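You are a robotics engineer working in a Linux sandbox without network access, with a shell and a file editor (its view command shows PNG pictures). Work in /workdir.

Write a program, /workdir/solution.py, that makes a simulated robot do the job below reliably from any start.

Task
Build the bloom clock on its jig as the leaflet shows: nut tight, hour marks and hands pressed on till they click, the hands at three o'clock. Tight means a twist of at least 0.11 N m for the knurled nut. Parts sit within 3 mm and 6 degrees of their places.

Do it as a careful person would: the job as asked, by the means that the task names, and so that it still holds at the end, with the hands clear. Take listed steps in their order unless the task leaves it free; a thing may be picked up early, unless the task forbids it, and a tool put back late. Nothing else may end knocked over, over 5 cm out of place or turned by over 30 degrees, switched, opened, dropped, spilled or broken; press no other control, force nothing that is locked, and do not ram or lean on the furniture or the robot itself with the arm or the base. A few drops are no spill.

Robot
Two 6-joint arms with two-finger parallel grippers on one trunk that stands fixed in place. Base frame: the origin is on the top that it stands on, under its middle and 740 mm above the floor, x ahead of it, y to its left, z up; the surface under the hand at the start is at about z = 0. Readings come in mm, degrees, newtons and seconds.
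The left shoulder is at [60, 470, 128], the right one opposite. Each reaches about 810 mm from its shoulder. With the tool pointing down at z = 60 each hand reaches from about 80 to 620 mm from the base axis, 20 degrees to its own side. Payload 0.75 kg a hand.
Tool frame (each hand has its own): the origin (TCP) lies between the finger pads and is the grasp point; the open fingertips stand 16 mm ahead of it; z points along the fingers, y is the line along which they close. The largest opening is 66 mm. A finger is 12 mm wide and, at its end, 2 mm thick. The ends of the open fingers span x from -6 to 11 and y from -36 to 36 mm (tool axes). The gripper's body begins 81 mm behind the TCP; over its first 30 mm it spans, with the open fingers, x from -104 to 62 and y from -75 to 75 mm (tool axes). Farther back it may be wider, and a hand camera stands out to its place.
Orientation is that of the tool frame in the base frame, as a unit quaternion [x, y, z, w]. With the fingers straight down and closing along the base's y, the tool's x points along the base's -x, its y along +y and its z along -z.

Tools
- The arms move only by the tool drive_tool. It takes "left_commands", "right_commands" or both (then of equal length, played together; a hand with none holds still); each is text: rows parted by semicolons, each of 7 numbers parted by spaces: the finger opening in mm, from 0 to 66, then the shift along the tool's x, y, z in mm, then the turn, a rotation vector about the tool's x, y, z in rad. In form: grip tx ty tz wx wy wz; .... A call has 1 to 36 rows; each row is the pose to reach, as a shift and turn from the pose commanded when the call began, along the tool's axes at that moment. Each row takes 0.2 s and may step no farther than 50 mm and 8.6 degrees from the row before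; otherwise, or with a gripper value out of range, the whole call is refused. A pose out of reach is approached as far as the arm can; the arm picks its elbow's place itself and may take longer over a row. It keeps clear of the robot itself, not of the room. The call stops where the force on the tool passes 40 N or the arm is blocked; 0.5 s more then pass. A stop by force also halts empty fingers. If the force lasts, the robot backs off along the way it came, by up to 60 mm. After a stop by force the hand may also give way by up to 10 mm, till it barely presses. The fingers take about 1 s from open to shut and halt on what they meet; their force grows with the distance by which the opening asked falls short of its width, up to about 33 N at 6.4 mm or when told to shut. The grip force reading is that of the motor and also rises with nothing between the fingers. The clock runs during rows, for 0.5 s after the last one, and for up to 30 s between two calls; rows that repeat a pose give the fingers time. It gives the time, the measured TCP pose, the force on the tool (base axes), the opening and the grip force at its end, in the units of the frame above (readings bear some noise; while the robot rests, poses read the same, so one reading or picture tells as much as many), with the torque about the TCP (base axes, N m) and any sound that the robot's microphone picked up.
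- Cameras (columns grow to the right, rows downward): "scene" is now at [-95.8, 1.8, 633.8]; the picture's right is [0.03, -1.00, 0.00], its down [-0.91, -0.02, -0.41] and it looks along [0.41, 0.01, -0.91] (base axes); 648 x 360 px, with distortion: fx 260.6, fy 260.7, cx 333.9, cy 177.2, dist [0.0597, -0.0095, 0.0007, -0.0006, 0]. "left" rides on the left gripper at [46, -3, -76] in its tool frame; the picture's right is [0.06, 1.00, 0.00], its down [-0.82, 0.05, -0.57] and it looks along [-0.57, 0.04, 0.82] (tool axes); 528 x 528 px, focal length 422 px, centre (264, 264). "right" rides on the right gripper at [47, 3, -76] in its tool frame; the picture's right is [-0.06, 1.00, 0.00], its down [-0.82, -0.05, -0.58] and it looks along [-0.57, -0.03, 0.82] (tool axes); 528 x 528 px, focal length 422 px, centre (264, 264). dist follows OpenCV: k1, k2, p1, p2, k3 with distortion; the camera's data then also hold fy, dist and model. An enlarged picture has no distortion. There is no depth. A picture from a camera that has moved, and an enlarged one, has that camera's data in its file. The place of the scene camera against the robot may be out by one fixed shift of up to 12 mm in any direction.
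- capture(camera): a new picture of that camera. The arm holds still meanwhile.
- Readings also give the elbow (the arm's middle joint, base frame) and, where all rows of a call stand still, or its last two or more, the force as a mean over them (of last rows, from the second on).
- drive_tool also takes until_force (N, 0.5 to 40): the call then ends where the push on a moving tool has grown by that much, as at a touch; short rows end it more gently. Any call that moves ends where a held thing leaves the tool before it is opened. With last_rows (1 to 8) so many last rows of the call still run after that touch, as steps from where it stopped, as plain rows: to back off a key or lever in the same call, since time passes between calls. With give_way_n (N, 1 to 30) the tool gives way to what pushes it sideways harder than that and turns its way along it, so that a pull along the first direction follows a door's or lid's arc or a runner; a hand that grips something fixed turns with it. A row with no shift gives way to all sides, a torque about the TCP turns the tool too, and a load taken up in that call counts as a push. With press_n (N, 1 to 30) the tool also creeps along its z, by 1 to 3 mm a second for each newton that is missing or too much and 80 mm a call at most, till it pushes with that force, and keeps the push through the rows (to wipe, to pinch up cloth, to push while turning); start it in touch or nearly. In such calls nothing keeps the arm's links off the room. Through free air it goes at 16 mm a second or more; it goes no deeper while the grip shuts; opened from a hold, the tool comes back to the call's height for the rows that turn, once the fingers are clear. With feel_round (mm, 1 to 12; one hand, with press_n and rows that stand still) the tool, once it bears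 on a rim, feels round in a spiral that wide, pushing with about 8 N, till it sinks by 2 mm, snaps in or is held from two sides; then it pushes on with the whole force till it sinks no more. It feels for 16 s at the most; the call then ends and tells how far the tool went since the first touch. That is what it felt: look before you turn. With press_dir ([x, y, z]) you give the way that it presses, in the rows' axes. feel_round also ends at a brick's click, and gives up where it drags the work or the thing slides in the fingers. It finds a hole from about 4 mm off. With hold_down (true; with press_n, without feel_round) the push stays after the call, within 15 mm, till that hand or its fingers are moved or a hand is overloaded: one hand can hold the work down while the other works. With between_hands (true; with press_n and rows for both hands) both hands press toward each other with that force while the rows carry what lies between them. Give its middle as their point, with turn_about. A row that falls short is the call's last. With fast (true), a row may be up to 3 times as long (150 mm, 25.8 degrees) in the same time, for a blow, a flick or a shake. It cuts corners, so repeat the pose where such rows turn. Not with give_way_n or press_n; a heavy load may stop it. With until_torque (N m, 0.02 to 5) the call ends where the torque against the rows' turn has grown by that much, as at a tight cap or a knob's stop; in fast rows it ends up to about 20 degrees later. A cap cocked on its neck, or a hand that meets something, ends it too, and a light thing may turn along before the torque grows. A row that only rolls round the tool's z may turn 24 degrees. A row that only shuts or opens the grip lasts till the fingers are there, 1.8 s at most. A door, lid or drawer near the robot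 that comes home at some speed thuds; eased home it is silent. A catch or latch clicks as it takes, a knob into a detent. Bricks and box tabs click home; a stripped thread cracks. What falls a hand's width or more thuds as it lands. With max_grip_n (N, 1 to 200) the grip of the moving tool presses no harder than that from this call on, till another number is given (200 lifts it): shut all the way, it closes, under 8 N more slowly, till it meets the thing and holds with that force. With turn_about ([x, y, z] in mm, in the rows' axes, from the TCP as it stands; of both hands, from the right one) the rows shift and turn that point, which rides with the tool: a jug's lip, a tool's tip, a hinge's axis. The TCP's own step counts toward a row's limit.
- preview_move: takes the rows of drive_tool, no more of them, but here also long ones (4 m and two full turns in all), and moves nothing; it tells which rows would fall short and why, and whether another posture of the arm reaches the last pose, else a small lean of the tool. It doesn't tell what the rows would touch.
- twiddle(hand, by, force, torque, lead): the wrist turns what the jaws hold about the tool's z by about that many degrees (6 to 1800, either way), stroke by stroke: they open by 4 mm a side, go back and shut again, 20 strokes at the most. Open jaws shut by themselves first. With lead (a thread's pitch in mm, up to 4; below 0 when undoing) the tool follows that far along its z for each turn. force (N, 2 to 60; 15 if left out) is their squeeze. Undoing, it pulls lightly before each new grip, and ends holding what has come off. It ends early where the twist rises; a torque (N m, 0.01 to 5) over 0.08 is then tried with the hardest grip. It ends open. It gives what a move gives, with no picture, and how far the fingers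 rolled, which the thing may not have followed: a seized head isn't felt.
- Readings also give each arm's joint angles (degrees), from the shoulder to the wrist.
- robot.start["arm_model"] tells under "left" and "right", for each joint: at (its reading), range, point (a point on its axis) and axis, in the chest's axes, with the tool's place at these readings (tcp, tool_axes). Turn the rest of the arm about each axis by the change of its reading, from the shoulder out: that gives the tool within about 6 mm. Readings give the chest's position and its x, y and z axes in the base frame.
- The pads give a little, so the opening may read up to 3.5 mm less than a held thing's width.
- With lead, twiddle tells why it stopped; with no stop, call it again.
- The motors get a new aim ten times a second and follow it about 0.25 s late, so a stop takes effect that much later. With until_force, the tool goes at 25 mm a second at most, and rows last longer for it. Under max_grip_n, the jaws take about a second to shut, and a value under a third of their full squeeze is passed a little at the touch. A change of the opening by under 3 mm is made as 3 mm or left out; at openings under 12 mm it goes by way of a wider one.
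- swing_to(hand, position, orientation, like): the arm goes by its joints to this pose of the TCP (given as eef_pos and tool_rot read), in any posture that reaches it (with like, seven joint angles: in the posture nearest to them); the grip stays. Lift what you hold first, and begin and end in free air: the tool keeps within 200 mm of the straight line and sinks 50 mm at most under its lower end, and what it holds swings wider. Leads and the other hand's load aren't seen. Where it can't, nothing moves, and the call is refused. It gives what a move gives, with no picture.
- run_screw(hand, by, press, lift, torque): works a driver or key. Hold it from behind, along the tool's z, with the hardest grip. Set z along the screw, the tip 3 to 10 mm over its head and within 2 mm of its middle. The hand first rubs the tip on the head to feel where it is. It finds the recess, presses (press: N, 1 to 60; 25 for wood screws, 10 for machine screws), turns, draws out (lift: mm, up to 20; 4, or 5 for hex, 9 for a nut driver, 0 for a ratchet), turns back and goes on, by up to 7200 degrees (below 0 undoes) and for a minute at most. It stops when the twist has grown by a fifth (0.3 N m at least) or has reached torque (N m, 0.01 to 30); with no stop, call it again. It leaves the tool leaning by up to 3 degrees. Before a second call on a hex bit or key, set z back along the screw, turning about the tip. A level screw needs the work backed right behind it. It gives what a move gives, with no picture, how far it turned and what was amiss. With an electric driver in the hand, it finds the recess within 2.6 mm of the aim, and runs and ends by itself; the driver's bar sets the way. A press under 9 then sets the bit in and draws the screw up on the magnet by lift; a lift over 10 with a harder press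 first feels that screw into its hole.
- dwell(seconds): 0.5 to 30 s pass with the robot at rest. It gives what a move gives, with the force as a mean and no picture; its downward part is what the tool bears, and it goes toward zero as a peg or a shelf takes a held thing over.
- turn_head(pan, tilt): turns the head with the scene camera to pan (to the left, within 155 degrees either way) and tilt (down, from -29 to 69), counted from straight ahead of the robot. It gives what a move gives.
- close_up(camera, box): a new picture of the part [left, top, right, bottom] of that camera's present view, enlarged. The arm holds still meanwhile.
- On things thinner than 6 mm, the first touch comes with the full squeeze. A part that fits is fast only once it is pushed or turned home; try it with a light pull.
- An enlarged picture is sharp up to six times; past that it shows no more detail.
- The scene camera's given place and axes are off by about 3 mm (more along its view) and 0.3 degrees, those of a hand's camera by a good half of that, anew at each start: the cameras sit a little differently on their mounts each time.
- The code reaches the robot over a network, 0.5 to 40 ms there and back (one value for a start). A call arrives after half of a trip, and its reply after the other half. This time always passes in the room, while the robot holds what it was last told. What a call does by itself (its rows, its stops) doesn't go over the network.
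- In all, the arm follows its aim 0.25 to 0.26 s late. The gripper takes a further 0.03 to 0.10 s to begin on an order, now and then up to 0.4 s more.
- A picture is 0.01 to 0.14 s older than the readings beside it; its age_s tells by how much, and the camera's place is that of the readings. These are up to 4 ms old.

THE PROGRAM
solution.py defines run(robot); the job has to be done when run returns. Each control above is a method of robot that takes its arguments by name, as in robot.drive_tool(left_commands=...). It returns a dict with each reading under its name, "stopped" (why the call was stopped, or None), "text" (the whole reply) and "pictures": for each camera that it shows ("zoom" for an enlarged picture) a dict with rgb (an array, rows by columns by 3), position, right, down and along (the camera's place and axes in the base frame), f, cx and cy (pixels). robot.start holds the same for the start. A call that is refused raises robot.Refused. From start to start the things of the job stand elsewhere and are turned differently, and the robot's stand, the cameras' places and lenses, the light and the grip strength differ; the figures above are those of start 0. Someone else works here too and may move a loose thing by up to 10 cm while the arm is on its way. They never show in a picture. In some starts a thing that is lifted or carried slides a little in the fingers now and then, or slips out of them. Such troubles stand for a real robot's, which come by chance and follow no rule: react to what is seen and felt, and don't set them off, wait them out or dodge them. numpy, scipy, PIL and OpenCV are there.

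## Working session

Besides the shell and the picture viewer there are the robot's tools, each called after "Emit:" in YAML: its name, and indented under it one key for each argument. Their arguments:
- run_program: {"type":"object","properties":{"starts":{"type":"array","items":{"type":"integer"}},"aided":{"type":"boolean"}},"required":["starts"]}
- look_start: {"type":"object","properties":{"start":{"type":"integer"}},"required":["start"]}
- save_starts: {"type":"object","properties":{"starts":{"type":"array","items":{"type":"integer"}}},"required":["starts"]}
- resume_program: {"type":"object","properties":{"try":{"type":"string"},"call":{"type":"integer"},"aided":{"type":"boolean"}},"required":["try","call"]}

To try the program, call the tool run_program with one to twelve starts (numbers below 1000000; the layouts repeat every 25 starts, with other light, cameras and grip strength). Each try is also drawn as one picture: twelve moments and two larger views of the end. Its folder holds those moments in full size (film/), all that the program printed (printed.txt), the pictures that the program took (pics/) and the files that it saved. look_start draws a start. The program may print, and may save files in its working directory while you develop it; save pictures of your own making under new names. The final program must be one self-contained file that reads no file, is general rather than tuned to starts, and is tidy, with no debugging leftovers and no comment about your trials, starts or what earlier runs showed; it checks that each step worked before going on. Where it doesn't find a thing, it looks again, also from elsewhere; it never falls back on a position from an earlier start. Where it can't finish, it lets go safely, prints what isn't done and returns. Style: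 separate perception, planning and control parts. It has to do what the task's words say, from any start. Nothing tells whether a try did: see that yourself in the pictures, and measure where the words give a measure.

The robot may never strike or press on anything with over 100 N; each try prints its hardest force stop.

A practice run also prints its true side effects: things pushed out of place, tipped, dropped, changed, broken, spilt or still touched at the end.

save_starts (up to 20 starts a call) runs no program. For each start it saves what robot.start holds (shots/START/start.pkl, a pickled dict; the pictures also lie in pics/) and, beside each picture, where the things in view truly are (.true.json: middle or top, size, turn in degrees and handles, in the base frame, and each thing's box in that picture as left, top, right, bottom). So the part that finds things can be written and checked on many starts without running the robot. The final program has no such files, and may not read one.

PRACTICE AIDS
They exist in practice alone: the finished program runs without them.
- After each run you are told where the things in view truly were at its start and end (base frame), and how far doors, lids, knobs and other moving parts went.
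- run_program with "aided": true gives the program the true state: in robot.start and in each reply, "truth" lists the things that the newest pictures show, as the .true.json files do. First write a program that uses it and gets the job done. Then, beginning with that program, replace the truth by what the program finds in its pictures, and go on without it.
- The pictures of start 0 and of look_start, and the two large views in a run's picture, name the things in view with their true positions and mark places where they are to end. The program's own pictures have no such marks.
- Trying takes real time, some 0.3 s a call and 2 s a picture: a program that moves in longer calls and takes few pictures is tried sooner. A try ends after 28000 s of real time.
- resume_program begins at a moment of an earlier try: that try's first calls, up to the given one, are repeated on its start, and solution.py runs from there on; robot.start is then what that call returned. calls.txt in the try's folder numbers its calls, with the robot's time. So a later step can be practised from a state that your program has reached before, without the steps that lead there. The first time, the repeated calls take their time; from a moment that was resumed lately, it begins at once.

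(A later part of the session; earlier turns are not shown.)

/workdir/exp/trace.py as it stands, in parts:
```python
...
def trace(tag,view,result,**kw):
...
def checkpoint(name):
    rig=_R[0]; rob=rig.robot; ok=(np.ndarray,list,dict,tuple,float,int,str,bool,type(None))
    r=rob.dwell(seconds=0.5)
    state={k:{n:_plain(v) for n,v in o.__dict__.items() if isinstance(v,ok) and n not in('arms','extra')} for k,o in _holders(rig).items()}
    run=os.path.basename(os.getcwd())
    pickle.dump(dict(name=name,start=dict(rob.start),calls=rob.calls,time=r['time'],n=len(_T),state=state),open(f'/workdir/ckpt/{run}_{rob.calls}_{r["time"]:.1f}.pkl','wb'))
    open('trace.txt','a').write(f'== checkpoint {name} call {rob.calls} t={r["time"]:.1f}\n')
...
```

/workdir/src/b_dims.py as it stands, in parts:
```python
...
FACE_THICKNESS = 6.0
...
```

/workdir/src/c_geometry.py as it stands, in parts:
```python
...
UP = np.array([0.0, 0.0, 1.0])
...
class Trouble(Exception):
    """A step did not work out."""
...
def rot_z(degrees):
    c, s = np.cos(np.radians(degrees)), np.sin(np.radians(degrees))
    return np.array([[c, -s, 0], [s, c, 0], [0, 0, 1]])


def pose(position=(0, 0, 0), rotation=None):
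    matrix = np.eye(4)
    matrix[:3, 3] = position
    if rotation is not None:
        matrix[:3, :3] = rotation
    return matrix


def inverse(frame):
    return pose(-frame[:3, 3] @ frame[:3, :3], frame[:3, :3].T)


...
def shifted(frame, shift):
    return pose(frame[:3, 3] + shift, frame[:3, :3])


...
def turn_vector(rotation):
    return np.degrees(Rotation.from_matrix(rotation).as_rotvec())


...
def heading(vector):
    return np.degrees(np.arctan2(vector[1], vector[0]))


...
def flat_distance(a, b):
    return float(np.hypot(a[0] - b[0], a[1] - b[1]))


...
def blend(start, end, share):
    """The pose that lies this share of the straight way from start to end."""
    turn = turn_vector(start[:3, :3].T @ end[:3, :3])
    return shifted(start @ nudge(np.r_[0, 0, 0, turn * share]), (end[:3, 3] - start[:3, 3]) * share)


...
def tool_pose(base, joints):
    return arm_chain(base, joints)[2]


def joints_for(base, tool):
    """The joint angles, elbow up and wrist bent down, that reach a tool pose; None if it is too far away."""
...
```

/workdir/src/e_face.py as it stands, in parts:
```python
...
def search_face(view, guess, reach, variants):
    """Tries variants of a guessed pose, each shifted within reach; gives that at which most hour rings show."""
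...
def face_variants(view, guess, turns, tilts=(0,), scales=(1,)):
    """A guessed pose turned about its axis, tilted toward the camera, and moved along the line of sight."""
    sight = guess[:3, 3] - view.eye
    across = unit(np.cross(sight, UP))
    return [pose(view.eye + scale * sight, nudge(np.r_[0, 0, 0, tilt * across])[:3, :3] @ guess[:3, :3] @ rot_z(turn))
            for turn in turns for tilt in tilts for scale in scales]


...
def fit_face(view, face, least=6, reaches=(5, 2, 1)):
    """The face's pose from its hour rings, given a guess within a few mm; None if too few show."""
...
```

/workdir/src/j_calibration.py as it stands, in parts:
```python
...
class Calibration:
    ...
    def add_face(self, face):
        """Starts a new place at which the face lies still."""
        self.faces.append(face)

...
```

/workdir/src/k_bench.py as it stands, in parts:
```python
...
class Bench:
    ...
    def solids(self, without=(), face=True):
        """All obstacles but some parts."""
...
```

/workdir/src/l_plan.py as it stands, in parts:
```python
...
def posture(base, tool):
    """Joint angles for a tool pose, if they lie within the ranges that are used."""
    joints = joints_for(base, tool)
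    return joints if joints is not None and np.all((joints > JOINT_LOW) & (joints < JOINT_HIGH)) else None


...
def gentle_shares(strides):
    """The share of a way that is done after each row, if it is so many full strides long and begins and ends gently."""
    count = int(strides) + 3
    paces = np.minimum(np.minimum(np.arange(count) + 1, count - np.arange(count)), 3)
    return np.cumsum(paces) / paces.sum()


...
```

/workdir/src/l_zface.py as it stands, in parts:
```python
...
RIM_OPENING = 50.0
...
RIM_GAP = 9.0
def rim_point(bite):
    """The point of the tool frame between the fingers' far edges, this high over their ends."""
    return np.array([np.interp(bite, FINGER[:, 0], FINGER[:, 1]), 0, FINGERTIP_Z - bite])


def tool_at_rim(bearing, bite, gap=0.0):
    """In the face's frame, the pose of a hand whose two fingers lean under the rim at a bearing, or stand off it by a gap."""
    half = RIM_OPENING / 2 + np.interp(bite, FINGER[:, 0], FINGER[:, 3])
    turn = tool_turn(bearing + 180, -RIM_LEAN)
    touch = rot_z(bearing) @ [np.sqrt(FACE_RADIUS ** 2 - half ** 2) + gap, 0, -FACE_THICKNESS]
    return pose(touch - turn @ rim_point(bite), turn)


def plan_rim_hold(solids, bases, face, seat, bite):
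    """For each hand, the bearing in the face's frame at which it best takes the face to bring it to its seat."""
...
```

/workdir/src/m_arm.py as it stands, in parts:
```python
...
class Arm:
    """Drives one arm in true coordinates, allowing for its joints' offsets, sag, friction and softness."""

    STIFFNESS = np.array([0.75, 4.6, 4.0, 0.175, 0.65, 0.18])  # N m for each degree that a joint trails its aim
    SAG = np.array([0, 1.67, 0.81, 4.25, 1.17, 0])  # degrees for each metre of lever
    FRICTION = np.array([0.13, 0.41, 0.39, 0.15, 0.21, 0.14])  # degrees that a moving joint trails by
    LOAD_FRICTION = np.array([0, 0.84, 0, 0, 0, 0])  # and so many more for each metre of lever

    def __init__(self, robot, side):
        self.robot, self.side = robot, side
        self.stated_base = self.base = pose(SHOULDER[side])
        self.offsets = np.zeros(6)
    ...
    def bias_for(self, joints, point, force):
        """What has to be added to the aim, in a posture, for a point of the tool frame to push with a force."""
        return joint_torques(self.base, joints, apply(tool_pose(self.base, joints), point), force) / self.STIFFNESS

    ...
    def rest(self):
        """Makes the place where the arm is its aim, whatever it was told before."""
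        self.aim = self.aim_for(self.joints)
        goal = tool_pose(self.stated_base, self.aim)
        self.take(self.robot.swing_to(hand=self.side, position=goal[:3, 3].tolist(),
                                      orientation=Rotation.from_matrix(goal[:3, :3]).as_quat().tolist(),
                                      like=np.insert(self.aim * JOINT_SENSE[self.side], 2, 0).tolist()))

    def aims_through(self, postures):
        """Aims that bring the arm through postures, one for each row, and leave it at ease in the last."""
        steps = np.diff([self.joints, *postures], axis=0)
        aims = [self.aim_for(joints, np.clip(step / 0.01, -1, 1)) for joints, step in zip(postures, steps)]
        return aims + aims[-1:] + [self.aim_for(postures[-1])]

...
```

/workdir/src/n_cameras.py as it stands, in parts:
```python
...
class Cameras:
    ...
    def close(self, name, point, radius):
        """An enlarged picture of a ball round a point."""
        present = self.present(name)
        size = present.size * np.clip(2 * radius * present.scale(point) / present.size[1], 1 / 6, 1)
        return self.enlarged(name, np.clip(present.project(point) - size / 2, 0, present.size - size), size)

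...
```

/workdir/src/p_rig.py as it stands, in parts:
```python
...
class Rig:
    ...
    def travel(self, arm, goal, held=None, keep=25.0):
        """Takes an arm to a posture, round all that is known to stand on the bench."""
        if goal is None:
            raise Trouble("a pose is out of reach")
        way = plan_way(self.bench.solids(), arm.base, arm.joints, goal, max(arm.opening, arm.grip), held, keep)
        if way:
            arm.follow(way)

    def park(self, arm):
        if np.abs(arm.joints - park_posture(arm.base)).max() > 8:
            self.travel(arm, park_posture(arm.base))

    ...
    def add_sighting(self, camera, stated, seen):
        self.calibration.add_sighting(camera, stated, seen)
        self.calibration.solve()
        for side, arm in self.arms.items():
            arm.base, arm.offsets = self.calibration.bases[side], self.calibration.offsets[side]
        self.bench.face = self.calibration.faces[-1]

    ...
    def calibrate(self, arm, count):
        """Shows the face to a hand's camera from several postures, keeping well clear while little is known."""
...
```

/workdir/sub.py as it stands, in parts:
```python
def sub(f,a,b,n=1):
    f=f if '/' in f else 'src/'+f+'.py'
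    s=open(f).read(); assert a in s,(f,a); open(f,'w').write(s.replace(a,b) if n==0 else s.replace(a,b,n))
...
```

```bash
cd /workdir; cat src/q_hand.py src/r_pair.py exp/e12.py exp/trace.py exp/dev.py; cat build.sh tr.sh sub.py
```

```text
# ======================================================================================
# Control: taking and placing parts with one hand
# ======================================================================================

class Hand:
    """Picks parts up and sets them down, measuring them with its own camera on the way."""

    def __init__(self, rig, side):
        self.rig, self.side, self.arm, self.bench = rig, side, rig.arms[side], rig.bench
        self.held = None

    def go_to(self, tool):
        self.rig.travel(self.arm, posture(self.arm.base, tool), self.held)

    def close_view(self, point, radius):
        view = self.rig.cameras.close(self.side, point, radius)
        if self.held is not None:
            view.covers += [apply(self.arm.tool @ self.held.frame, body) for body in bodies_of(self.held.kind)]
        return view

    def view_of(self, part, spare):
        corners = apply(part.frame, np.concatenate(bodies_of(part.kind)))
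        middle = (corners.min(0) + corners.max(0)) / 2
        return self.rig.cameras.close(self.side, middle, np.linalg.norm(corners - middle, axis=1).max() + spare)

    def examine(self, part):
        """Looks at a loose part from near by, and notes how it lies; None if it isn't there."""
        sights, found = [], None
        self.arm.grip = 50.0
        while found is None and len(sights) < 2:
            solids = self.bench.solids()
            self.rig.travel(self.arm, plan_look(solids, self.arm.base, middle_of(part), 185, self.arm.grip, sights))
            sights.append(self.arm.tool[:3, :3] @ SIGHT)
            view = self.view_of(part, 12)
            found = measure_part(view, ways_to_lie(part), 16 if part.kind == "movement" else 10)
            trace("examine", view, found, part=part)
        found = found and levelled(found)
        self.bench.replace(part, found)
        return found

    def pick(self, part, grasp):
        """Takes a part that has been examined, and lifts it clear."""
        arm, grip = self.arm, GRIPS[part.kind]
        arm.grip = grasp.opening
        self.go_to(backed(part.frame @ grasp.tool, HOVER))
        view = self.view_of(part, 6)
        seen = measure_part(view, [part], 4, 0.0 if abs(part.frame[2, 2]) > 0.97 else 2.0)
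        trace("hover", view, seen, part=part)
        if seen is None:
            self.bench.replace(part, None)
            raise Trouble(f"the {part.kind} is no longer where it was")
        tool = seen.frame @ grasp.tool
        arm.slide(backed(tool, 3))
        arm.settle(FINGERTIPS, apply(tool, FINGERTIPS), 0.45, tool[:3, 2], 0.7)
        self.bench.replace(part, None)
        self.held = Part(part.kind, inverse(arm.tool) @ seen.frame)
        arm.set_grip(0, grip.squeeze)
        trace("gripped", None, None, opening=arm.opening, off=apply(inverse(tool) @ arm.tool, FINGERTIPS) - FINGERTIPS)
        arm.slide(shifted(arm.tool, HOVER * UP))
        self.measure_held()

    def measure_held(self):
        """Finds out how the part lies between the fingers."""
        kind, tool = self.held.kind, self.arm.tool
        if not -4.5 < self.arm.opening - GRIPS[kind].width < 2:
            raise Trouble(f"the {kind} is not between the fingers")
        part = Part(kind, tool @ self.held.frame)
        view = self.view_of(part, 6)
        seen = measure_part(view, [part], 5, 3.0, held=True)
        trace("held", view, seen, part=part)
        if seen is None:
            raise Trouble(f"the {kind} has slipped")
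        self.held = Part(kind, inverse(tool) @ seen.frame)

    def hover(self, seats):
        """Carries the part to over the best of some seats, and tells which that is."""
        _, seat = plan_seating(self.bench.solids(), self.arm.base, self.held, seats, 2.5)
        if seat is None:
            raise Trouble(f"the {self.held.kind} can't be brought to its place as it is held")
        self.go_to(hover_over(seat @ inverse(self.held.frame), THREADING[self.held.kind] + 14))
        self.measure_held()
        return seat

    def height_over(self, seat):
        return apply(self.arm.tool, self.held.frame[:3, 3])[2] - seat[2, 3]

    def line_up(self, seat, entry, within, clear=3.0):
        """Brings the part just over the height at which it enters, on the line along which it will sink there."""
        self.arm.slide(shifted(seat @ inverse(self.held.frame), (entry + clear) * UP))
        self.arm.settle(self.held.frame[:3, 3], seat[:3, 3] + entry * UP, within)

    def let_go(self):
        """Opens the fingers and draws back; gives the part as it was left."""
        part, self.held = Part(self.held.kind, self.arm.tool @ self.held.frame), None
        self.arm.drive([self.arm.aim_for(self.arm.joints)])
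        self.arm.set_grip(GRIPS[part.kind].width + RELEASE)
        self.arm.slide(backed(self.arm.tool, HOVER))
        return part


# ======================================================================================
# Control: carrying the face with both hands
# ======================================================================================

class Pair:
    """Carries the face level between the open fingers of both hands, which press lightly on its rim."""

    SQUEEZE = 3.0

    def __init__(self, rig):
        self.rig, self.bench, self.arms = rig, rig.bench, rig.arms
        self.frame = self.bearings = None
        self.bite = self.gap = self.squeeze = 0.0

    def move(self, frame, gap=0.0, squeeze=SQUEEZE, stride=10.0):
        """Takes the frame that the hands stand round to a new pose, changing their gap and their squeeze on the way."""
        step = inverse(self.frame) @ frame
        shares = gentle_shares(max(np.linalg.norm(step[:3, 3]) / stride, np.linalg.norm(turn_vector(step[:3, :3])) / 2.5,
                                   abs(gap - self.gap) / 3, abs(squeeze - self.squeeze)))
        aims = {}
        for side, arm in self.arms.items():
            postures, biases = [], []
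            for share in shares:
                between = blend(self.frame, frame, share)
                postures.append(joints_for(arm.base, between @ tool_at_rim(self.bearings[side], self.bite, self.gap + share * (gap - self.gap))))
                if postures[-1] is None:
                    raise Trouble("a pose is out of reach")
                inward = -between[:3, :3] @ rot_z(self.bearings[side])[:, 0]
                biases.append(arm.bias_for(postures[-1], rim_point(self.bite), inward * (self.squeeze + share * (squeeze - self.squeeze))))
            aims[arm] = list(arm.aims_through(postures) + np.array(biases + biases[-1:] * 2))
        self.frame, self.gap, self.squeeze = frame, gap, squeeze
        drive_together(aims)

    def see(self, guess):
        """The face's pose as the cameras see it, if it is about where it is thought to be."""
        faces = []
        for name in ("scene",):
            view = self.rig.cameras.close(name, guess[:3, 3], 110 if name == "scene" else 85)
            face = fit_face(view, search_face(view, guess, 8, face_variants(view, guess, np.arange(-4.5, 5, 1.5), (-4, 0, 4))), 5)
            trace("face " + name, view, face, off=None if face is None else face[:3, 3] - guess[:3, 3], turn=None if face is None else turn_vector(face[:3, :3] @ guess[:3, :3].T))
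            faces += [face] * (face is not None)
        if not faces:
            raise Trouble("the face is not where it should be")
        return pose(np.mean([face[:3, 3] for face in faces], 0), faces[0][:3, :3])

    def take(self, seat):
        """Closes both hands on the face's rim."""
        self.frame = pose(self.bench.face[:3, 3], rot_z(heading(self.bench.face[:3, 0])))
        self.bite, self.gap, self.squeeze = np.clip(self.frame[2, 3] - FACE_THICKNESS - 3, 0, 10), RIM_GAP, 0.0
        self.bearings = plan_rim_hold(self.bench.solids(face=False), {side: arm.base for side, arm in self.arms.items()}, self.frame, seat, self.bite)
        ground, self.frame = self.frame, shifted(self.frame, 40 * UP)
        for side, arm in self.arms.items():
            arm.grip = RIM_OPENING
            self.rig.travel(arm, posture(arm.base, self.frame @ tool_at_rim(self.bearings[side], self.bite, RIM_GAP)))
        if flat_distance(self.see(ground)[:3, 3], ground[:3, 3]) > 3:
            raise Trouble("the face has been moved")
        self.move(ground, RIM_GAP, 0)
        self.move(ground, 0, 0)
        self.move(ground)

    def bring_to(self, goal, within):
        """Moves the face till it is seen at a pose."""
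        for _ in range(6):
            face = self.see(self.frame if self.seen is None else self.seen)
            miss, turn = goal[:3, 3] - face[:3, 3], wrap(heading(goal[:3, 0]) - heading(face[:3, 0]))
            self.seen = goal
            if np.hypot(*miss[:2]) < within and abs(miss[2]) < 2 and abs(turn) < 1:
                return
            self.move(pose(self.frame[:3, 3] + miss, rot_z(turn) @ self.frame[:3, :3]))

    def let_go(self):
        self.move(self.frame, 0, 0)
        self.move(self.frame, RIM_GAP, 0)
        self.move(shifted(self.frame, 40 * UP), RIM_GAP, 0)
def make(robot):
    rig=Rig(robot); rig.extra=dict(hand=Hand(rig,'right'),pair=Pair(rig)); return rig
def fetch(H,kind,seats):
    rig,B=H.rig,H.bench
    for k in range(3):
        try:
            rig.survey()
            part=H.examine([p for p in B.loose if p.kind==kind][0])
            if part is None: continue
            cost,grasp=plan_grasp(B.solids([part]),H.arm.base,part,seats)
            H.pick(part,grasp); return
        except Trouble as t: trace('trouble',None,None,why=str(t))
def job(robot):
    rig,stage=begin(robot,make); B=rig.bench; H=rig.extra['hand']; P=rig.extra['pair']; a=H.arm
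    order=[None,'setup','movement','washer','face']; at=order.index(stage)
    if at<1: rig.set_up(); checkpoint("setup")
    if at<2:
        rig.travel(a,plan_look(B.solids(),a.base,B.jig[:3,3]+52*UP,200,66))
        v=H.close_view(B.jig[:3,3]+30*UP,110); j,share=fit_outline([v],jig_outline,B.jig,(2,2,.5,0,0,1),(3,1.5,.8,.4)); trace('jig',v,j,d=j[:3,3]-B.jig[:3,3],share=share); B.jig=j
        seats=[(0,B.jig@pose(NEST_FLOOR*UP))]
        fetch(H,'movement',seats); seat=H.hover(seats)
        H.line_up(seat,8.5,0.3); a.sink(H.height_over(seat)+2); trace('sunk',None,None,h=H.height_over(seat),off=apply(inverse(seat)@a.tool@H.held.frame,[0,0,0]))
        p=H.let_go(); v=H.view_of(p,6); m=measure_part(v,[Part('movement',seat)],4); trace('left',v,m,part=Part('movement',seat)); B.fitted.append(m or Part('movement',seat))
        checkpoint('movement')
    M=B.fitted[0].frame
    if at<3:
        seats=[(0,pose(M[:3,3]+CASE_TOP*UP))]
        fetch(H,'washer',seats); seat=H.hover(seats)
        H.line_up(seat,34,0.5); a.slide(shifted(seat@inverse(H.held.frame),22*UP)); a.settle(H.held.frame[:3,3],seat[:3,3]+17*UP,.3)
        a.sink(H.height_over(seat)-1.5); trace('sunk',None,None,h=H.height_over(seat),off=apply(inverse(seat)@a.tool@H.held.frame,[0,0,0]))
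        p=H.let_go(); v=H.view_of(p,6); m=measure_part(v,[Part('washer',seat)],4); trace('left',v,m,part=Part('washer',seat)); B.fitted.append(Part('washer',seat))
        rig.park(a); checkpoint('washer')
    if at<4:
        seat=pose(M[:3,3]+(CASE_TOP+3+FACE_THICKNESS)*UP,B.jig[:3,:3])
        P.take(seat); P.seen=None; trace('bearing',None,None,b=P.bearings['left']); P.see(P.frame)
        P.move(shifted(P.frame,(seat[2,3]+60-P.frame[2,3])*UP)); P.see(P.frame)
        P.move(shifted(seat,60*UP),stride=20); P.see(P.frame)
        for f in (3,1.5,3,7,3): P.move(P.frame,0,f); P.see(P.frame)


import pickle,time,os,glob
np.set_printoptions(precision=2, suppress=True, linewidth=200)
_T=[]; _R=[None]
def small(v):
    d=dict(v.__dict__); d['rgb']=np.clip(d['rgb'],0,255).astype(np.uint8); d['channels']={}; return d
def now():
    return max(a.reply['time'] for a in _R[0].arms.values()) if _R[0] else 0
def trace(tag,view,result,**kw):
    n=len(_T); _T.append(tag); txt=f'{n:3d} t={now():.0f} {tag}'
    kw={k:(tuple(v) if isinstance(v,Part) else v) for k,v in kw.items()}
    if isinstance(result,Part):
        txt+=f' {result.kind} {result.frame[:3,3]} tilt {angle_between(result.frame[:3,2],UP):.1f} {measure_part.log}'
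        if 'part' in kw: d=inverse(kw['part'][1])@result.frame; txt+=f' d={result.frame[:3,3]-kw["part"][1][:3,3]} {turn_vector(d[:3,:3])}'
    elif view is not None and 'part' in kw: txt+=f' NONE {kw["part"][0]} {kw["part"][1][:3,3]} {measure_part.log}'
    txt+=''.join(f' {k}={np.round(np.array(v,float),2) if not isinstance(v,str) else v}' for k,v in kw.items() if k!='part' and np.size(v)<13)
    open('trace.txt','a').write(txt.replace('np.float64','')+'\n')
    if view is not None:
        pickle.dump((tag,small(view),tuple(result) if isinstance(result,Part) else result,kw,{s:(a.tool,a.opening) for s,a in _R[0].arms.items()}),open(f'v{n:03d}.pkl','wb'))
_drive=drive_together
def drive_together(aims,**o):
    try: _drive(aims,**o)
    finally:
        for self,rows in aims.items():
            r=self.reply; extra=[l for l in r['text'].split('\n') if not l.startswith(('left','right','time','chest','head'))]
            P_,A_=joint_axes(self.stated_base,self.read); F_=np.array(r[self.side+'_wrist_force']); tau=-((np.cross(self.stated[:3,3]-P_,F_)/1000+r[self.side+'_ft_torque'])*A_).sum(1)
            open('tau.txt','a').write(' '.join(f'{x:.3f}' for x in (r['time'],self.side=='right',*tau,*(self.aim-self.aim_for(self.joints)),*self.joints))+'\n')
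            open('drive.txt','a').write(f"{r['time']:.1f} {self.side[0]} n={len(rows)} {self.tool[:3,3]} q={self.joints.round(1)} F={np.array(r[self.side+'_wrist_force'])} op={self.opening} gf={r[self.side+'_grasp_force']} {r['stopped'] or ''} {extra or ''}\n")
_settle=Arm.settle
def _slog(self,point,target,within,*a,**k):
    t=self.reply['time']; ok=_settle(self,point,target,within,*a,**k); trace('settle',None,None,ok=ok,secs=self.reply['time']-t,miss=target-apply(self.tool,point)); return ok
Arm.settle=_slog
class _Proxy:
    def __init__(s,robot): s._r=robot; s.start=robot.start; s.Refused=robot.Refused; s.calls=0; s.last_time=0; s.timed_call=0
    def __getattr__(s,name):
        f=getattr(s._r,name)
        def call(*a,**k):
            s.calls+=1; r=f(*a,**k)
            if 'time' in r: s.last_time=r['time']; s.timed_call=s.calls
            return r
        return call
def _plain(x):
    if isinstance(x,tuple) and hasattr(x,'_fields'): return ('@'+type(x).__name__,[_plain(v) for v in x],id(x))
    if isinstance(x,list): return [_plain(v) for v in x]
    if isinstance(x,dict): return {k:_plain(v) for k,v in x.items()}
    return x
def _fancy(x,memo):
    if isinstance(x,tuple) and x and isinstance(x[0],str) and x[0][:1]=='@':
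        if x[2] not in memo: memo[x[2]]=globals()[x[0][1:]](*[_fancy(v,memo) for v in x[1]])
        return memo[x[2]]
    if isinstance(x,list): return [_fancy(v,memo) for v in x]
    if isinstance(x,dict): return {k:_fancy(v,memo) for k,v in x.items()}
    return x
def _holders(rig): return dict(cal=rig.calibration,bench=rig.bench,cams=rig.cameras,rig=rig,**rig.arms,**getattr(rig,'extra',{}))
def checkpoint(name):
    rig=_R[0]; rob=rig.robot; ok=(np.ndarray,list,dict,tuple,float,int,str,bool,type(None))
    r=rob.dwell(seconds=0.5)
    state={k:{n:_plain(v) for n,v in o.__dict__.items() if isinstance(v,ok) and n not in('arms','extra')} for k,o in _holders(rig).items()}
    run=os.path.basename(os.getcwd())
    pickle.dump(dict(name=name,start=dict(rob.start),calls=rob.calls,time=r['time'],n=len(_T),state=state),open(f'/workdir/ckpt/{run}_{rob.calls}_{r["time"]:.1f}.pkl','wb'))
    open('trace.txt','a').write(f'== checkpoint {name} call {rob.calls} t={r["time"]:.1f}\n')
def begin(robot,make=None):
    rob=_Proxy(robot); t=robot.start['time']; ck=None
    if t>1:
        s=os.getcwd().split('_')[-1]; s=[p for p in os.path.basename(os.getcwd()).split('_') if p.startswith('start')][0]
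        fs=sorted(glob.glob(f'/workdir/ckpt/*_{s}_*.pkl'),key=lambda f:abs(float(f[:-4].split('_')[-1])-t))
        ck=pickle.load(open(fs[0],'rb')); rob.start=ck['start']; rob.calls=ck['calls']; _T.extend([0]*ck['n']); print('resumed',fs[0],t)
    rig=(make or Rig)(rob); _R[0]=rig
    if ck:
        memo={}
        for k,o in _holders(rig).items(): o.__dict__.update(_fancy(ck['state'].get(k,{}),memo))
        for a in rig.arms.values(): a.take(robot.start)
    return rig,ck and ck['name']

def run(robot):
    import traceback
    try: job(robot)
    except Exception: open('trace.txt','a').write(traceback.format_exc()); print('EXC')
import glob,json,pickle,os,sys,time
for _f in sorted(glob.glob('/workdir/src/*.py')): exec(compile(open(_f).read(),_f,'exec'))
np.set_printoptions(precision=2, suppress=True, linewidth=200)
def loadpic(f):
    c=json.load(open(f[:-4]+'.json')); c={k:(np.array(v) if isinstance(v,list) else v) for k,v in c.items()}
    c['rgb']=cv2.imread(f)[:,:,::-1].copy(); return c
def gam(i,g=1.5): return (255*(np.clip(i,0,255)/255.)**(1/g)).astype(np.uint8)
def sheet(ims,cols,out='/workdir/tmp/a.png'):
    H=max(i.shape[0] for i in ims); W=max(i.shape[1] for i in ims); n=(len(ims)+cols-1)//cols
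    S=np.zeros((n*H,cols*W,3),np.uint8)
    for k,i in enumerate(ims): S[k//cols*H:k//cols*H+i.shape[0],k%cols*W:k%cols*W+i.shape[1]]=i if i.ndim==3 else i[...,None]
    cv2.imwrite(out,S[:,:,::-1])
def dots(im,px,col=(0,255,0),r=1):
    for p in np.reshape(px,(-1,2)):
        if np.all(np.abs(p)<5000): cv2.circle(im,tuple(int(v) for v in np.round((p-.5)*16)),int(r*16),col,-1,cv2.LINE_AA,4)
def lastrun(start): return sorted(glob.glob(f'/workdir/runs/*_start{start}'))[-1]
def asview(d):
    v=View.__new__(View); v.covers=[]; v.__dict__.update(d); v.channels={}; v.rgb=v.rgb.astype(np.float32); return v
def fit_dims(views,model,x0,reaches,prior=None,show=None):
    """model(x,k,view)->list of (image, frame, edges); edges must keep their count"""
    x=np.array(x0,float)
    for reach in reaches:
        obs=[]
        for k,v in enumerate(views):
            for j,(im,fr,e) in enumerate(model(x,k,v)):
                f,n,h=measure_edges(v,im,fr,e,reach); obs.append((k,j,f,n/v.scale(apply(fr,e[0,0])),h>8))
        def res(x):
            M={k:model(x,k,v) for k,v in enumerate(views)}
            r=np.concatenate([((views[k].project(apply(M[k][j][1],M[k][j][2][:,0]))-f)*n).sum(1)[ok] for k,j,f,n,ok in obs])/(reach/8)
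            return np.r_[r,(x-x0)/(prior if prior is not None else 100)]
        r=least_squares(res,x,loss='cauchy',max_nfev=15); x=r.x
    if show is not None:
        ims=[]
        for k,v in enumerate(views):
            im=gam(v.rgb,1.3).copy()
            for _,fr,e in model(x,k,v): dots(im,v.project(apply(fr,e[:,0])),(0,0,255),1)
            ims.append(im)
        show.extend(ims)
    return x,np.median(np.abs(r.fun))*reach/8
def seg(a,b,n=10):
    a,b=np.array(a,float),np.array(b,float); t=(np.arange(n)+1.)/(n+1)
    return np.stack([a+t[:,None]*(b-a),np.tile(unit(b-a),(n,1))],1)
def drawn(v,part,outline=None,g=1.3):
    im=gam(v.rgb,g).copy()
    if part is not None:
        fr=part.frame if outline is None else part
        for _,e in (outline or outline_of(part.kind))(v,fr):
            if len(e): dots(im,edges_in_sight(v,fr,e)[1],(0,0,255),2)
    return im
def measure_edges(v,im,fr,e,reach):
    pts=apply(fr,e[:,0]); px=v.project(pts); al=unit(v.project(pts+.01*e[:,1]@fr[:3,:3].T)-px); n=al[:,::-1]*[-1,1]
    f,h=sharpest_steps(v,im,px,n,max(reach*v.scale(pts.mean(0)),3)); return f,n,np.where(v.shows(px,3)&~v.hidden(pts),h,-1)
#!/bin/bash
# build.sh [extra.py]: src/*.py (+ an experiment) -> solution.py
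cd /workdir; cat src/*.py $@ > solution.py; python3 -m py_compile solution.py
#!/bin/bash
# tr.sh run [from]: the traces of a run
for d in /workdir/runs/$1*; do echo "--- $d"; grep -v '^ *\(File\|~\|\^\)' $d/trace.txt | tail -n ${2:-1000} | cut -c1-190; done
def sub(f,a,b,n=1):
    f=f if '/' in f else 'src/'+f+'.py'
    s=open(f).read(); assert a in s,(f,a); open(f,'w').write(s.replace(a,b) if n==0 else s.replace(a,b,n))
def between(f,a,b,new):
    f=f if '/' in f else 'src/'+f+'.py'
    s=open(f).read(); i=s.index(a); j=s.index(b,i) if b else len(s); open(f,'w').write(s[:i]+new+s[j:])
```

View /workdir/start0/pics/000_scene.png

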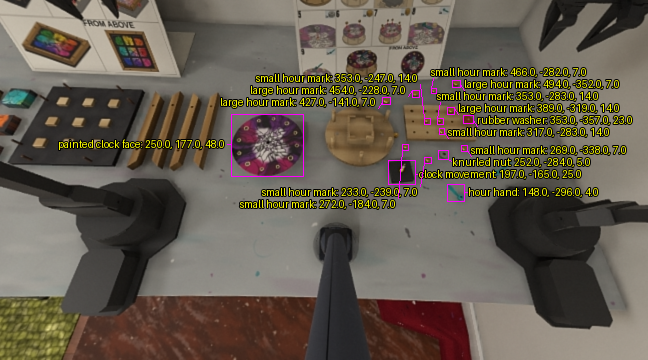

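```bash
cd /workdir; ls runs | tail -20; ./tr.sh 025; ls ckpt; ls shots | head -30; ls tmp | head -80; cat tmp/show.py
```

```text
017_start6
017_start8
017_start9
018_start0
018_start3
018_start4
019_start0
019_start4
020_start0
020_start4
020_start7
021_start0
021_start4
021_start7
022_start0
023_start0
024_start0
025_start0
026_start0
027_start0
--- /workdir/runs/025_start0
 20 t=192 face scene off=[-0.2  -0.09  0.42] turn=[-0.01  0.1  -0.02]
 21 t=199 bearing b=90.0
 22 t=199 face scene off=[-0.46 -1.49  1.76] turn=[-0.18 -0.04  0.  ]
 23 t=202 face scene off=[-0.7 -2.6 -3.5] turn=[ 2.76 -2.17 -0.01]
 24 t=206 face scene off=[-2.45  2.48 -1.63] turn=[-0.74  1.21 -0.02]
 25 t=208 face scene off=[-2.74  1.38 -1.2 ] turn=[-0.24  1.43 -0.19]
 26 t=210 face scene off=[-2.03  0.77 -1.11] turn=[-0.14  1.32 -0.17]
 27 t=212 face scene off=[-1.99  0.67 -0.98] turn=[-0.09  1.3  -0.16]
 28 t=214 face scene off=[-2.95  1.17 -1.04] turn=[-0.37  1.62 -0.16]
 29 t=216 face scene off=[-2.79  1.25 -1.07] turn=[-0.43  1.61 -0.24]
020_start0_109_147.3.pkl
020_start0_77_108.8.pkl
020_start4_79_112.6.pkl
020_start7_75_116.2.pkl
020_start7_95_140.3.pkl
021_start0_116_142.9.pkl
021_start0_77_107.7.pkl
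021_start4_120_152.0.pkl
021_start4_79_112.5.pkl
021_start7_118_155.7.pkl
021_start7_75_115.4.pkl
023_start0_154_181.6.pkl
0
1
10
11
12
13
14
15
16
17
18
19
2
3
4
5
6
7
8
9
a.png
b.png
bands.pkl
cal0.pkl
cal3.pkl
cal8.pkl
dims.py
jig.py
leaf.png
mos0.pkl
mos1.pkl
mos10.pkl
mos11.pkl
mos12.pkl
mos13.pkl
mos15.pkl
mos16.pkl
mos2.pkl
mos3.pkl
mos4.pkl
mos5.pkl
mos6.pkl
mos7.pkl
mos8.pkl
mos9.pkl
parts.png
scenes0.png
scenes1.png
show.py
sv.py
t.py
t2.py
exec(open('/workdir/exp/dev.py').read())
# show.py cols size run:ids ...
cols,size=int(sys.argv[1]),int(sys.argv[2]); ims=[]
for a in sys.argv[3:]:
    r,ids=a.split(':'); r=glob.glob(f'/workdir/runs/{r.replace("_","_start")}*' if '*' in r else f'/workdir/runs/{r.replace("_","_start")}')[0]
    fs=sorted(glob.glob(r+'/v*.pkl')) if ids=='all' else [f'{r}/v{int(i):03d}.pkl' for i in ids.split(',')]
    for f in fs:
        tag,v,res,kw,arms=pickle.load(open(f,'rb')); v=asview(v)
        p=Part(*res) if isinstance(res,tuple) else Part(*kw['part']) if 'part' in kw else None
        im=drawn(v,p); im=cv2.resize(im,(size,size*im.shape[0]//im.shape[1]),interpolation=cv2.INTER_AREA); cv2.putText(im,f'{f[-7:-4]} {tag}'+('' if isinstance(res,tuple) else ' ?'),(5,20),0,.6,(255,255,0),2); ims.append(im)
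sheet(ims,cols)
```

```bash
cd /workdir
cat > tmp/ed.py <<'E'
import sys; sys.path.insert(0,'/workdir')
from sub import *
sub('m_arm','[0.75, 4.6, 4.0, 0.175, 0.65, 0.18]','[2.9, 4.6, 6.0, 0.95, 2.15, 0.7]')
between('m_arm','def drive_together',None,'''def short_steps(aims):
    """The same aims for each arm, with more between them wherever a row would be too long."""
    lines = {arm: np.array([arm.aim, *rows]) for arm, rows in aims.items()}
    sizes = []
    for arm, line in lines.items():
        tools = [tool_pose(arm.stated_base, aim) for aim in line]
        steps = [inverse(before) @ after for before, after in zip(tools, tools[1:])]
        sizes.append([max(np.linalg.norm(step[:3, 3]) / 48, np.linalg.norm(turn_vector(step[:3, :3])) / 8.2) for step in steps])
    counts = np.max(sizes, 0).astype(int) + 1
    return {arm: [aim for before, after, count in zip(line, line[1:], counts) for aim in np.linspace(before, after, count + 1)[1:]]
            for arm, line in lines.items()}


def drive_together(aims, **options):
    """Sends joint aims, one for each row, to one arm or to both."""
    aims = short_steps(aims)
    robot, count = next((arm.robot, len(rows)) for arm, rows in aims.items())
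    for first in range(0, count, 36):
        parts = {arm: rows[first:first + 36] for arm, rows in aims.items()}
        reply = robot.drive_tool(**{arm.side + "_commands": arm.rows(rows) for arm, rows in parts.items()}, **options)
        for arm, rows in parts.items():
            arm.take(reply)
            arm.aim = np.array(rows[-1])
        if reply["stopped"]:
            for arm in aims:
                arm.rest()
            raise Trouble(f"an arm was stopped: {reply['stopped']}")
''')
between('r_pair','class Pair',None,'''class Pair:
    """Carries the face level between the open fingers of both hands, which press lightly on its rim."""

    SQUEEZE = 7.0

    def __init__(self, rig):
        self.rig, self.bench, self.arms = rig, rig.bench, rig.arms
        self.frame = self.face = self.bearings = None
        self.bite = self.gap = self.squeeze = 0.0

    def move(self, frame, gap=0.0, squeeze=SQUEEZE, stride=10.0):
        """Takes the frame that the hands stand round to a new pose, changing their gap and their squeeze on the way."""
        step = inverse(self.frame) @ frame
        shares = gentle_shares(max(np.linalg.norm(step[:3, 3]) / stride, np.linalg.norm(turn_vector(step[:3, :3])) / 2.5,
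                                   abs(gap - self.gap) / 3, abs(squeeze - self.squeeze) / 2))
        aims = {}
        for side, arm in self.arms.items():
            postures, biases = [], []
            for share in (0, *shares):
                between = blend(self.frame, frame, share)
                postures.append(joints_for(arm.base, between @ tool_at_rim(self.bearings[side], self.bite, self.gap + share * (gap - self.gap))))
                if postures[-1] is None:
                    raise Trouble("a pose is out of reach")
                inward = -between[:3, :3] @ rot_z(self.bearings[side])[:, 0]
                biases.append(arm.bias_for(postures[-1], rim_point(self.bite), inward * (self.squeeze + share * (squeeze - self.squeeze))))
            aims[arm] = list(arm.aims_through(postures[1:], postures[0]) + np.array(biases[1:] + biases[-1:] * 2))
        self.frame, self.gap, self.squeeze = frame, gap, squeeze
        drive_together(aims)

    def look(self):
        """Notes the face's pose as the scene camera sees it, if it is about where it is thought to be."""
        guess = self.face
        view = self.rig.cameras.close("scene", guess[:3, 3], 110)
        face = fit_face(view, search_face(view, guess, 8, face_variants(view, guess, np.arange(-4.5, 5, 1.5), (-4, 0, 4))), 5)
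        trace("face", view, face, off=None if face is None else face[:3, 3] - guess[:3, 3], turn=None if face is None else turn_vector(face[:3, :3] @ guess[:3, :3].T), z=None if face is None else face[2, 3])
        if face is None:
            raise Trouble("the face is not where it should be")
        self.face = face

    def take(self, seat):
        """Closes both hands on the face's rim."""
        self.face = self.bench.face
        self.frame = pose(self.face[:3, 3], rot_z(heading(self.face[:3, 0])))
        self.bite, self.gap, self.squeeze = np.clip(self.frame[2, 3] - FACE_THICKNESS - 3, 0, 10), RIM_GAP, 0.0
        self.bearings = plan_rim_hold(self.bench.solids(face=False), {side: arm.base for side, arm in self.arms.items()}, self.frame, seat, self.bite)
        ground, self.frame = self.frame, shifted(self.frame, 40 * UP)
        for side, arm in self.arms.items():
            arm.grip = RIM_OPENING
            self.rig.travel(arm, posture(arm.base, self.frame @ tool_at_rim(self.bearings[side], self.bite, RIM_GAP)))
        self.look()
        if flat_distance(self.face[:3, 3], ground[:3, 3]) > 3:
            raise Trouble("the face has been moved")
        self.move(ground, RIM_GAP, 0)
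        self.move(ground, 0, 0)
        self.move(ground)
        self.face = ground

    def carry(self, goal, stride=10.0):
        self.move(goal @ inverse(self.face) @ self.frame, stride=stride)
        self.face = goal

    def bring_to(self, goal, within, stride=10.0):
        """Moves the face till it is seen at a pose."""
        for _ in range(6):
            self.carry(goal, stride)
            self.look()
            if flat_distance(self.face[:3, 3], goal[:3, 3]) < within and np.linalg.norm(turn_vector(self.face[:3, :3] @ goal[:3, :3].T)) < 1 + within / 2:
                return

    def let_go(self):
        self.move(self.frame, 0, 0)
        self.move(self.frame, RIM_GAP, 0)
        self.move(shifted(self.frame, 40 * UP), RIM_GAP, 0)
''')
sub('m_arm','''    def aims_through(self, postures):''','''    def aims_through(self, postures, start=None):''')
sub('m_arm','np.diff([self.joints, *postures], axis=0)','np.diff([self.joints if start is None else start, *postures], axis=0)')
between('exp/e12.py',"        P.take(seat)",None,'''        P.take(seat); trace('bearing',None,None,b=P.bearings['left'])
        P.carry(shifted(P.face,(seat[2,3]+60-P.face[2,3])*UP))
        P.bring_to(shifted(seat,60*UP),5,20)
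        P.bring_to(shifted(seat,31*UP),0.8)
        P.bring_to(shifted(seat,17.5*UP),0.5,4)
        P.carry(shifted(seat,-1.5*UP),3); P.look()
        P.let_go(); P.face=seat; P.look(); B.face=P.face
        for arm in rig.arms.values(): rig.park(arm)
        view=rig.cameras.close('scene',seat[:3,3],110); f=fit_face(view,P.face); trace('final',view,f,off=f[:3,3]-seat[:3,3],turn=turn_vector(f[:3,:3]@seat[:3,:3].T))
        rig.calibration.add_face(f); rig.add_sighting('scene',view.stated,inverse(view.frame)@f)
        rig.calibrate(a,4); trace('recal',None,None,off=B.face[:3,3]-seat[:3,3])
        checkpoint('face')
''')
E
python3 tmp/ed.py && ./build.sh exp/trace.py exp/e12.py
```

```text
(no output)
```

Emit:
resume_program:
  try: "023_start0"
  call: 154

```text
start 0: the program ran to its end; ended at 259 s after 33 calls; force stops 0; side effects: none; picture: runs/028_start0/film.png
truly, at the start (base frame, mm): clock movement middle [197.0, -165.0, 25.0], turned 7.0 degrees; rubber washer middle [353.0, -357.0, 23.0], turned -90.0 degrees; painted clock face middle [250.0, 177.0, 48.0], turned -124.0 degrees; knurled nut middle [252.0, -284.0, 5.0], turned -14.0 degrees; large hour mark middle [427.0, -141.0, 7.0], turned -92.0 degrees; small hour mark middle [233.0, -239.0, 7.0], turned -153.0 degrees; large hour mark middle [454.0, -228.0, 7.0], turned -1.0 degrees; small hour mark middle [317.0, -283.0, 14.0], turned -90.0 degrees; small hour mark middle [269.0, -338.0, 7.0], turned -66.0 degrees; large hour mark middle [494.0, -352.0, 7.0], turned 22.0 degrees; small hour mark middle [272.0, -184.0, 7.0], turned 124.0 degrees; small hour mark middle [353.0, -247.0, 14.0], turned -90.0 degrees; large hour mark middle [389.0, -319.0, 14.0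], turned -90.0 degrees; small hour mark middle [353.0, -283.0, 14.0], turned -90.0 degrees; small hour mark middle [466.0, -282.0, 7.0], turned -144.0 degrees; hour hand middle [148.0, -296.0, 4.0], turned 35.0 degrees
truly, at the end (base frame, mm): clock movement middle [308.0, -61.0, 65.0], turned 0.0 degrees; painted clock face middle [309.0, -61.0, 62.0], turned -90.0 degrees; knurled nut middle [252.0, -284.0, 5.0], turned -14.0 degrees; large hour mark middle [427.0, -141.0, 7.0], turned -92.0 degrees; small hour mark middle [233.0, -239.0, 7.0], turned -153.0 degrees; large hour mark middle [454.0, -228.0, 7.0], turned -1.0 degrees; small hour mark middle [317.0, -283.0, 14.0], turned -90.0 degrees; small hour mark middle [269.0, -338.0, 7.0], turned -66.0 degrees; large hour mark middle [494.0, -352.0, 7.0], turned 22.0 degrees; small hour mark middle [272.0, -184.0, 7.0], turned 124.0 degrees; small hour mark middle [353.0, -247.0, 14.0], turned -90.0 degrees; large hour mark middle [389.0, -319.0, 14.0], turned -90.0 degrees; small hour mark middle [353.0, -283.0, 14.0], turned -90.0 degrees; small hour mark middle [466.0, -282.0, 7.0], turned -144.0 degrees; hour hand middle [148.0, -296.0, 4.0], turned 35.0 degrees; minute hand middle [218.0, -434.0, 4.0], turned -146.0 degrees
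resumed /workdir/ckpt/023_start0_154_181.6.pkl 181.6
```

```bash
cd /workdir; ./tr.sh 028; cut -c1-170 runs/028_start0/drive.txt | head -40
```

```text
--- /workdir/runs/028_start0
 20 t=193 face off=[-0.21 -0.1   0.45] turn=[ 0.02  0.13 -0.01] z=51.46
 21 t=200 bearing b=90.0
 22 t=207 face off=[-0.79  0.77 -0.89] turn=[-0.22  1.09  0.04] z=122.74
 23 t=209 face off=[ 0.45 -0.82  0.37] turn=[0.33 0.28 0.13] z=95.0
 24 t=210 face off=[ 0.25 -0.34 -0.52] turn=[-0.35 -0.   -0.01] z=94.11
 25 t=213 face off=[-0.57  1.11  0.68] turn=[0.08 0.38 0.07] z=81.81
 26 t=214 face off=[ 0.37  0.14 -0.4 ] turn=[-0.11  0.17 -0.08] z=80.73
 27 t=217 face off=[ 0.87 -0.86  3.79] turn=[-0.21  0.07 -0.03] z=65.91
 28 t=224 face off=[ 0.91 -0.8   2.29] turn=[-0.07  0.04 -0.09] z=65.91
 29 t=233 final off=[ 0.89 -0.8   2.3 ] turn=[-0.08  0.05 -0.09]
 30 t=258 recal off=[ 1.67 -0.94  1.77]
== checkpoint face call 187 t=258.8
187.8 l n=25 [306.85 265.12  88.82] q=[-25.    1.9 120.2 -28.1  65.3 112.5] F=[ 1.  -1.4 -0.7] op=49.9 gf=0.1  
192.6 r n=21 [190.79  93.63  88.4 ] q=[ 80.4  32.8  72.2 -13.7  52.1  30.5] F=[-0.4 -3.1 -2.3] op=49.9 gf=0.1  
195.2 l n=9 [306.86 264.52  48.74] q=[-24.9   6.6 123.5 -30.5  58.3 117.1] F=[ 1.7 -2.3 -1.2] op=49.9 gf=0.0  
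195.2 r n=9 [191.63  93.53  49.09] q=[ 80.3  35.2  75.9 -15.2  45.8  32.3] F=[-1.3 -6.9 -1.7] op=49.9 gf=0.0  
197.4 l n=8 [302.14 257.57  47.81] q=[-26.5   6.6 123.8 -30.8  57.5 116. ] F=[ 4.2 -1.8 -1.4] op=49.9 gf=0.6  
197.4 r n=8 [196.59 101.32  48.03] q=[ 79.9  37.   73.  -14.9  46.9  31.5] F=[ 0.4 -1.6 -1. ] op=49.9 gf=0.2  
199.5 l n=8 [301.74 257.28  47.81] q=[-26.5   6.5 123.8 -30.8  57.5 116.1] F=[ 8.1  4.4 -3.2] op=49.9 gf=0.2  
199.5 r n=8 [197.   101.42  48.44] q=[ 79.9  37.   72.9 -14.9  46.9  31.4] F=[ -5.4 -10.1  -2.8] op=49.9 gf=0.3  
202.4 l n=12 [300.01 257.62 120.48] q=[-26.6  -1.6 117.7 -27.5  70.  108.3] F=[ 0.1  6.8 -4.2] op=50.2 gf=0.8  
202.4 r n=12 [195.58 101.93 116.44] q=[ 80.1  33.4  65.7 -12.7  57.7  28. ] F=[-3.2  5.6  0.6] op=49.9 gf=0.4  
206.6 l n=18 [307.64  37.59 119.25] q=[-55.   16.9  93.  -18.6  50.   44. ] F=[-3.2 10.2 -4.1] op=50.2 gf=1.1  
206.6 r n=18 [ 310.09 -150.3   120.01] q=[ 43.    2.2 111.9  24.6  49.9 -61.1] F=[ 0.5 -4.6 -3.6] op=50.2 gf=1.3  
208.6 l n=7 [309.02  35.95  92.23] q=[-55.4  19.   95.3 -18.8  45.4  45.1] F=[-0.6  7.4 -3.4] op=50.2 gf=0.9  
208.6 r n=7 [ 311.52 -151.99   91.64] q=[ 42.9   4.3 115.3  26.4  44.3 -64.7] F=[ 2.7 -7.8 -1.1] op=50.2 gf=1.0  
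210.2 l n=5 [308.78  36.49  90.3 ] q=[-55.4  18.8  96.1 -19.1  44.5  45.9] F=[ 1.1  4.5 -1.2] op=50.2 gf=1.2  
210.2 r n=5 [ 311.06 -151.51   91.72] q=[ 43.3   4.2 115.2  25.4  44.2 -63.6] F=[ 3.6 -5.8 -2.4] op=50.2 gf=1.3  
212.6 l n=8 [307.98  38.05  78.83] q=[-55.4  19.5  97.3 -19.4  42.8  46.3] F=[ 0.4  7.1 -1.1] op=50.4 gf=1.2  
212.6 r n=8 [ 310.04 -149.85   79.11] q=[ 43.5   5.3 116.7  27.2  41.3 -65.5] F=[-0.2 -8.3 -1.4] op=50.1 gf=0.9  
214.2 l n=5 [309.22  36.91  77.79] q=[-55.5  19.8  97.1 -19.   42.5  46.3] F=[ 0.1  5.7 -0.8] op=50.2 gf=1.4  
214.2 r n=5 [ 310.79 -150.88   78.39] q=[ 43.4   5.3 116.9  27.2  41.  -65.7] F=[ 2.7 -5.  -1.9] op=50.1 gf=0.1  
217.0 l n=11 [309.68  35.7   61.87] q=[-55.5  21.4  98.1 -20.   40.   47.5] F=[4.9 1.3 2. ] op=50.6 gf=2.1  
217.0 r n=11 [ 312.   -151.67   62.03] q=[ 43.1   7.  118.5  29.3  37.8 -68.5] F=[ 2.1 -6.4  2. ] op=50.2 gf=0.9  
219.2 l n=8 [309.79  36.23  61.34] q=[-55.6  21.3  98.3 -19.9  39.7  47.4] F=[-1.1  0.6 -2.1] op=49.9 gf=0.1  
219.2 r n=8 [ 311.98 -151.77   61.83] q=[ 43.2   6.9 118.6  29.1  37.6 -68.4] F=[4.  0.6 0.5] op=49.9 gf=0.3  
221.4 l n=8 [308.69  44.35  60.47] q=[-55.   20.3 100.  -20.5  39.5  48.7] F=[ 2.6 -4.  -0.3] op=49.9 gf=0.2  
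221.4 r n=8 [ 310.25 -161.32   58.42] q=[ 42.3   6.3 120.1  29.5  37.7 -70. ] F=[-1.5 -2.3 -2.8] op=49.9 gf=0.0  
223.7 l n=9 [307.82  45.84 100.03] q=[-55.   16.7  97.1 -18.   45.7  45.2] F=[-5.   7.9 -5.3] op=49.9 gf=0.0  
223.7 r n=9 [ 308.84 -161.4    98.19] q=[ 42.4   1.9 117.   25.7  44.4 -64.7] F=[-5.  -3.5 -5.3] op=49.9 gf=0.0  
228.2 l n=19 [303.58 378.93 299.12] q=[-21.7 -17.2  94.8   0.2 102.9 -21.9] F=[ 1.1  0.8 -2. ] op=49.9 gf=0.1  
232.8 r n=20 [ 297.17 -378.83  299.46] q=[ 21.9 -18.1  94.3  -0.3 103.4  21.8] F=[2.7 1.2 1.1] op=49.9 gf=0.1  
237.4 r n=13 [ 250.96 -156.21  279.8 ] q=[59.2  0.  79.5 -0.8 95.8  0.6] F=[-2.7 -4.4 -5.2] op=49.9 gf=0.1  
249.5 r n=42 [ 340.04 -172.01  144.8 ] q=[ 28.4  -3.6 130.4  83.3  41.1 144.8] F=[6.3 1.3 1.4] op=49.9 gf=0.0  
257.8 r n=35 [ 296.7  -378.89  299.65] q=[ 21.9 -18.2  94.4  -0.3 103.3  22. ] F=[3.2 0.6 2.1] op=49.9 gf=0.1  
```

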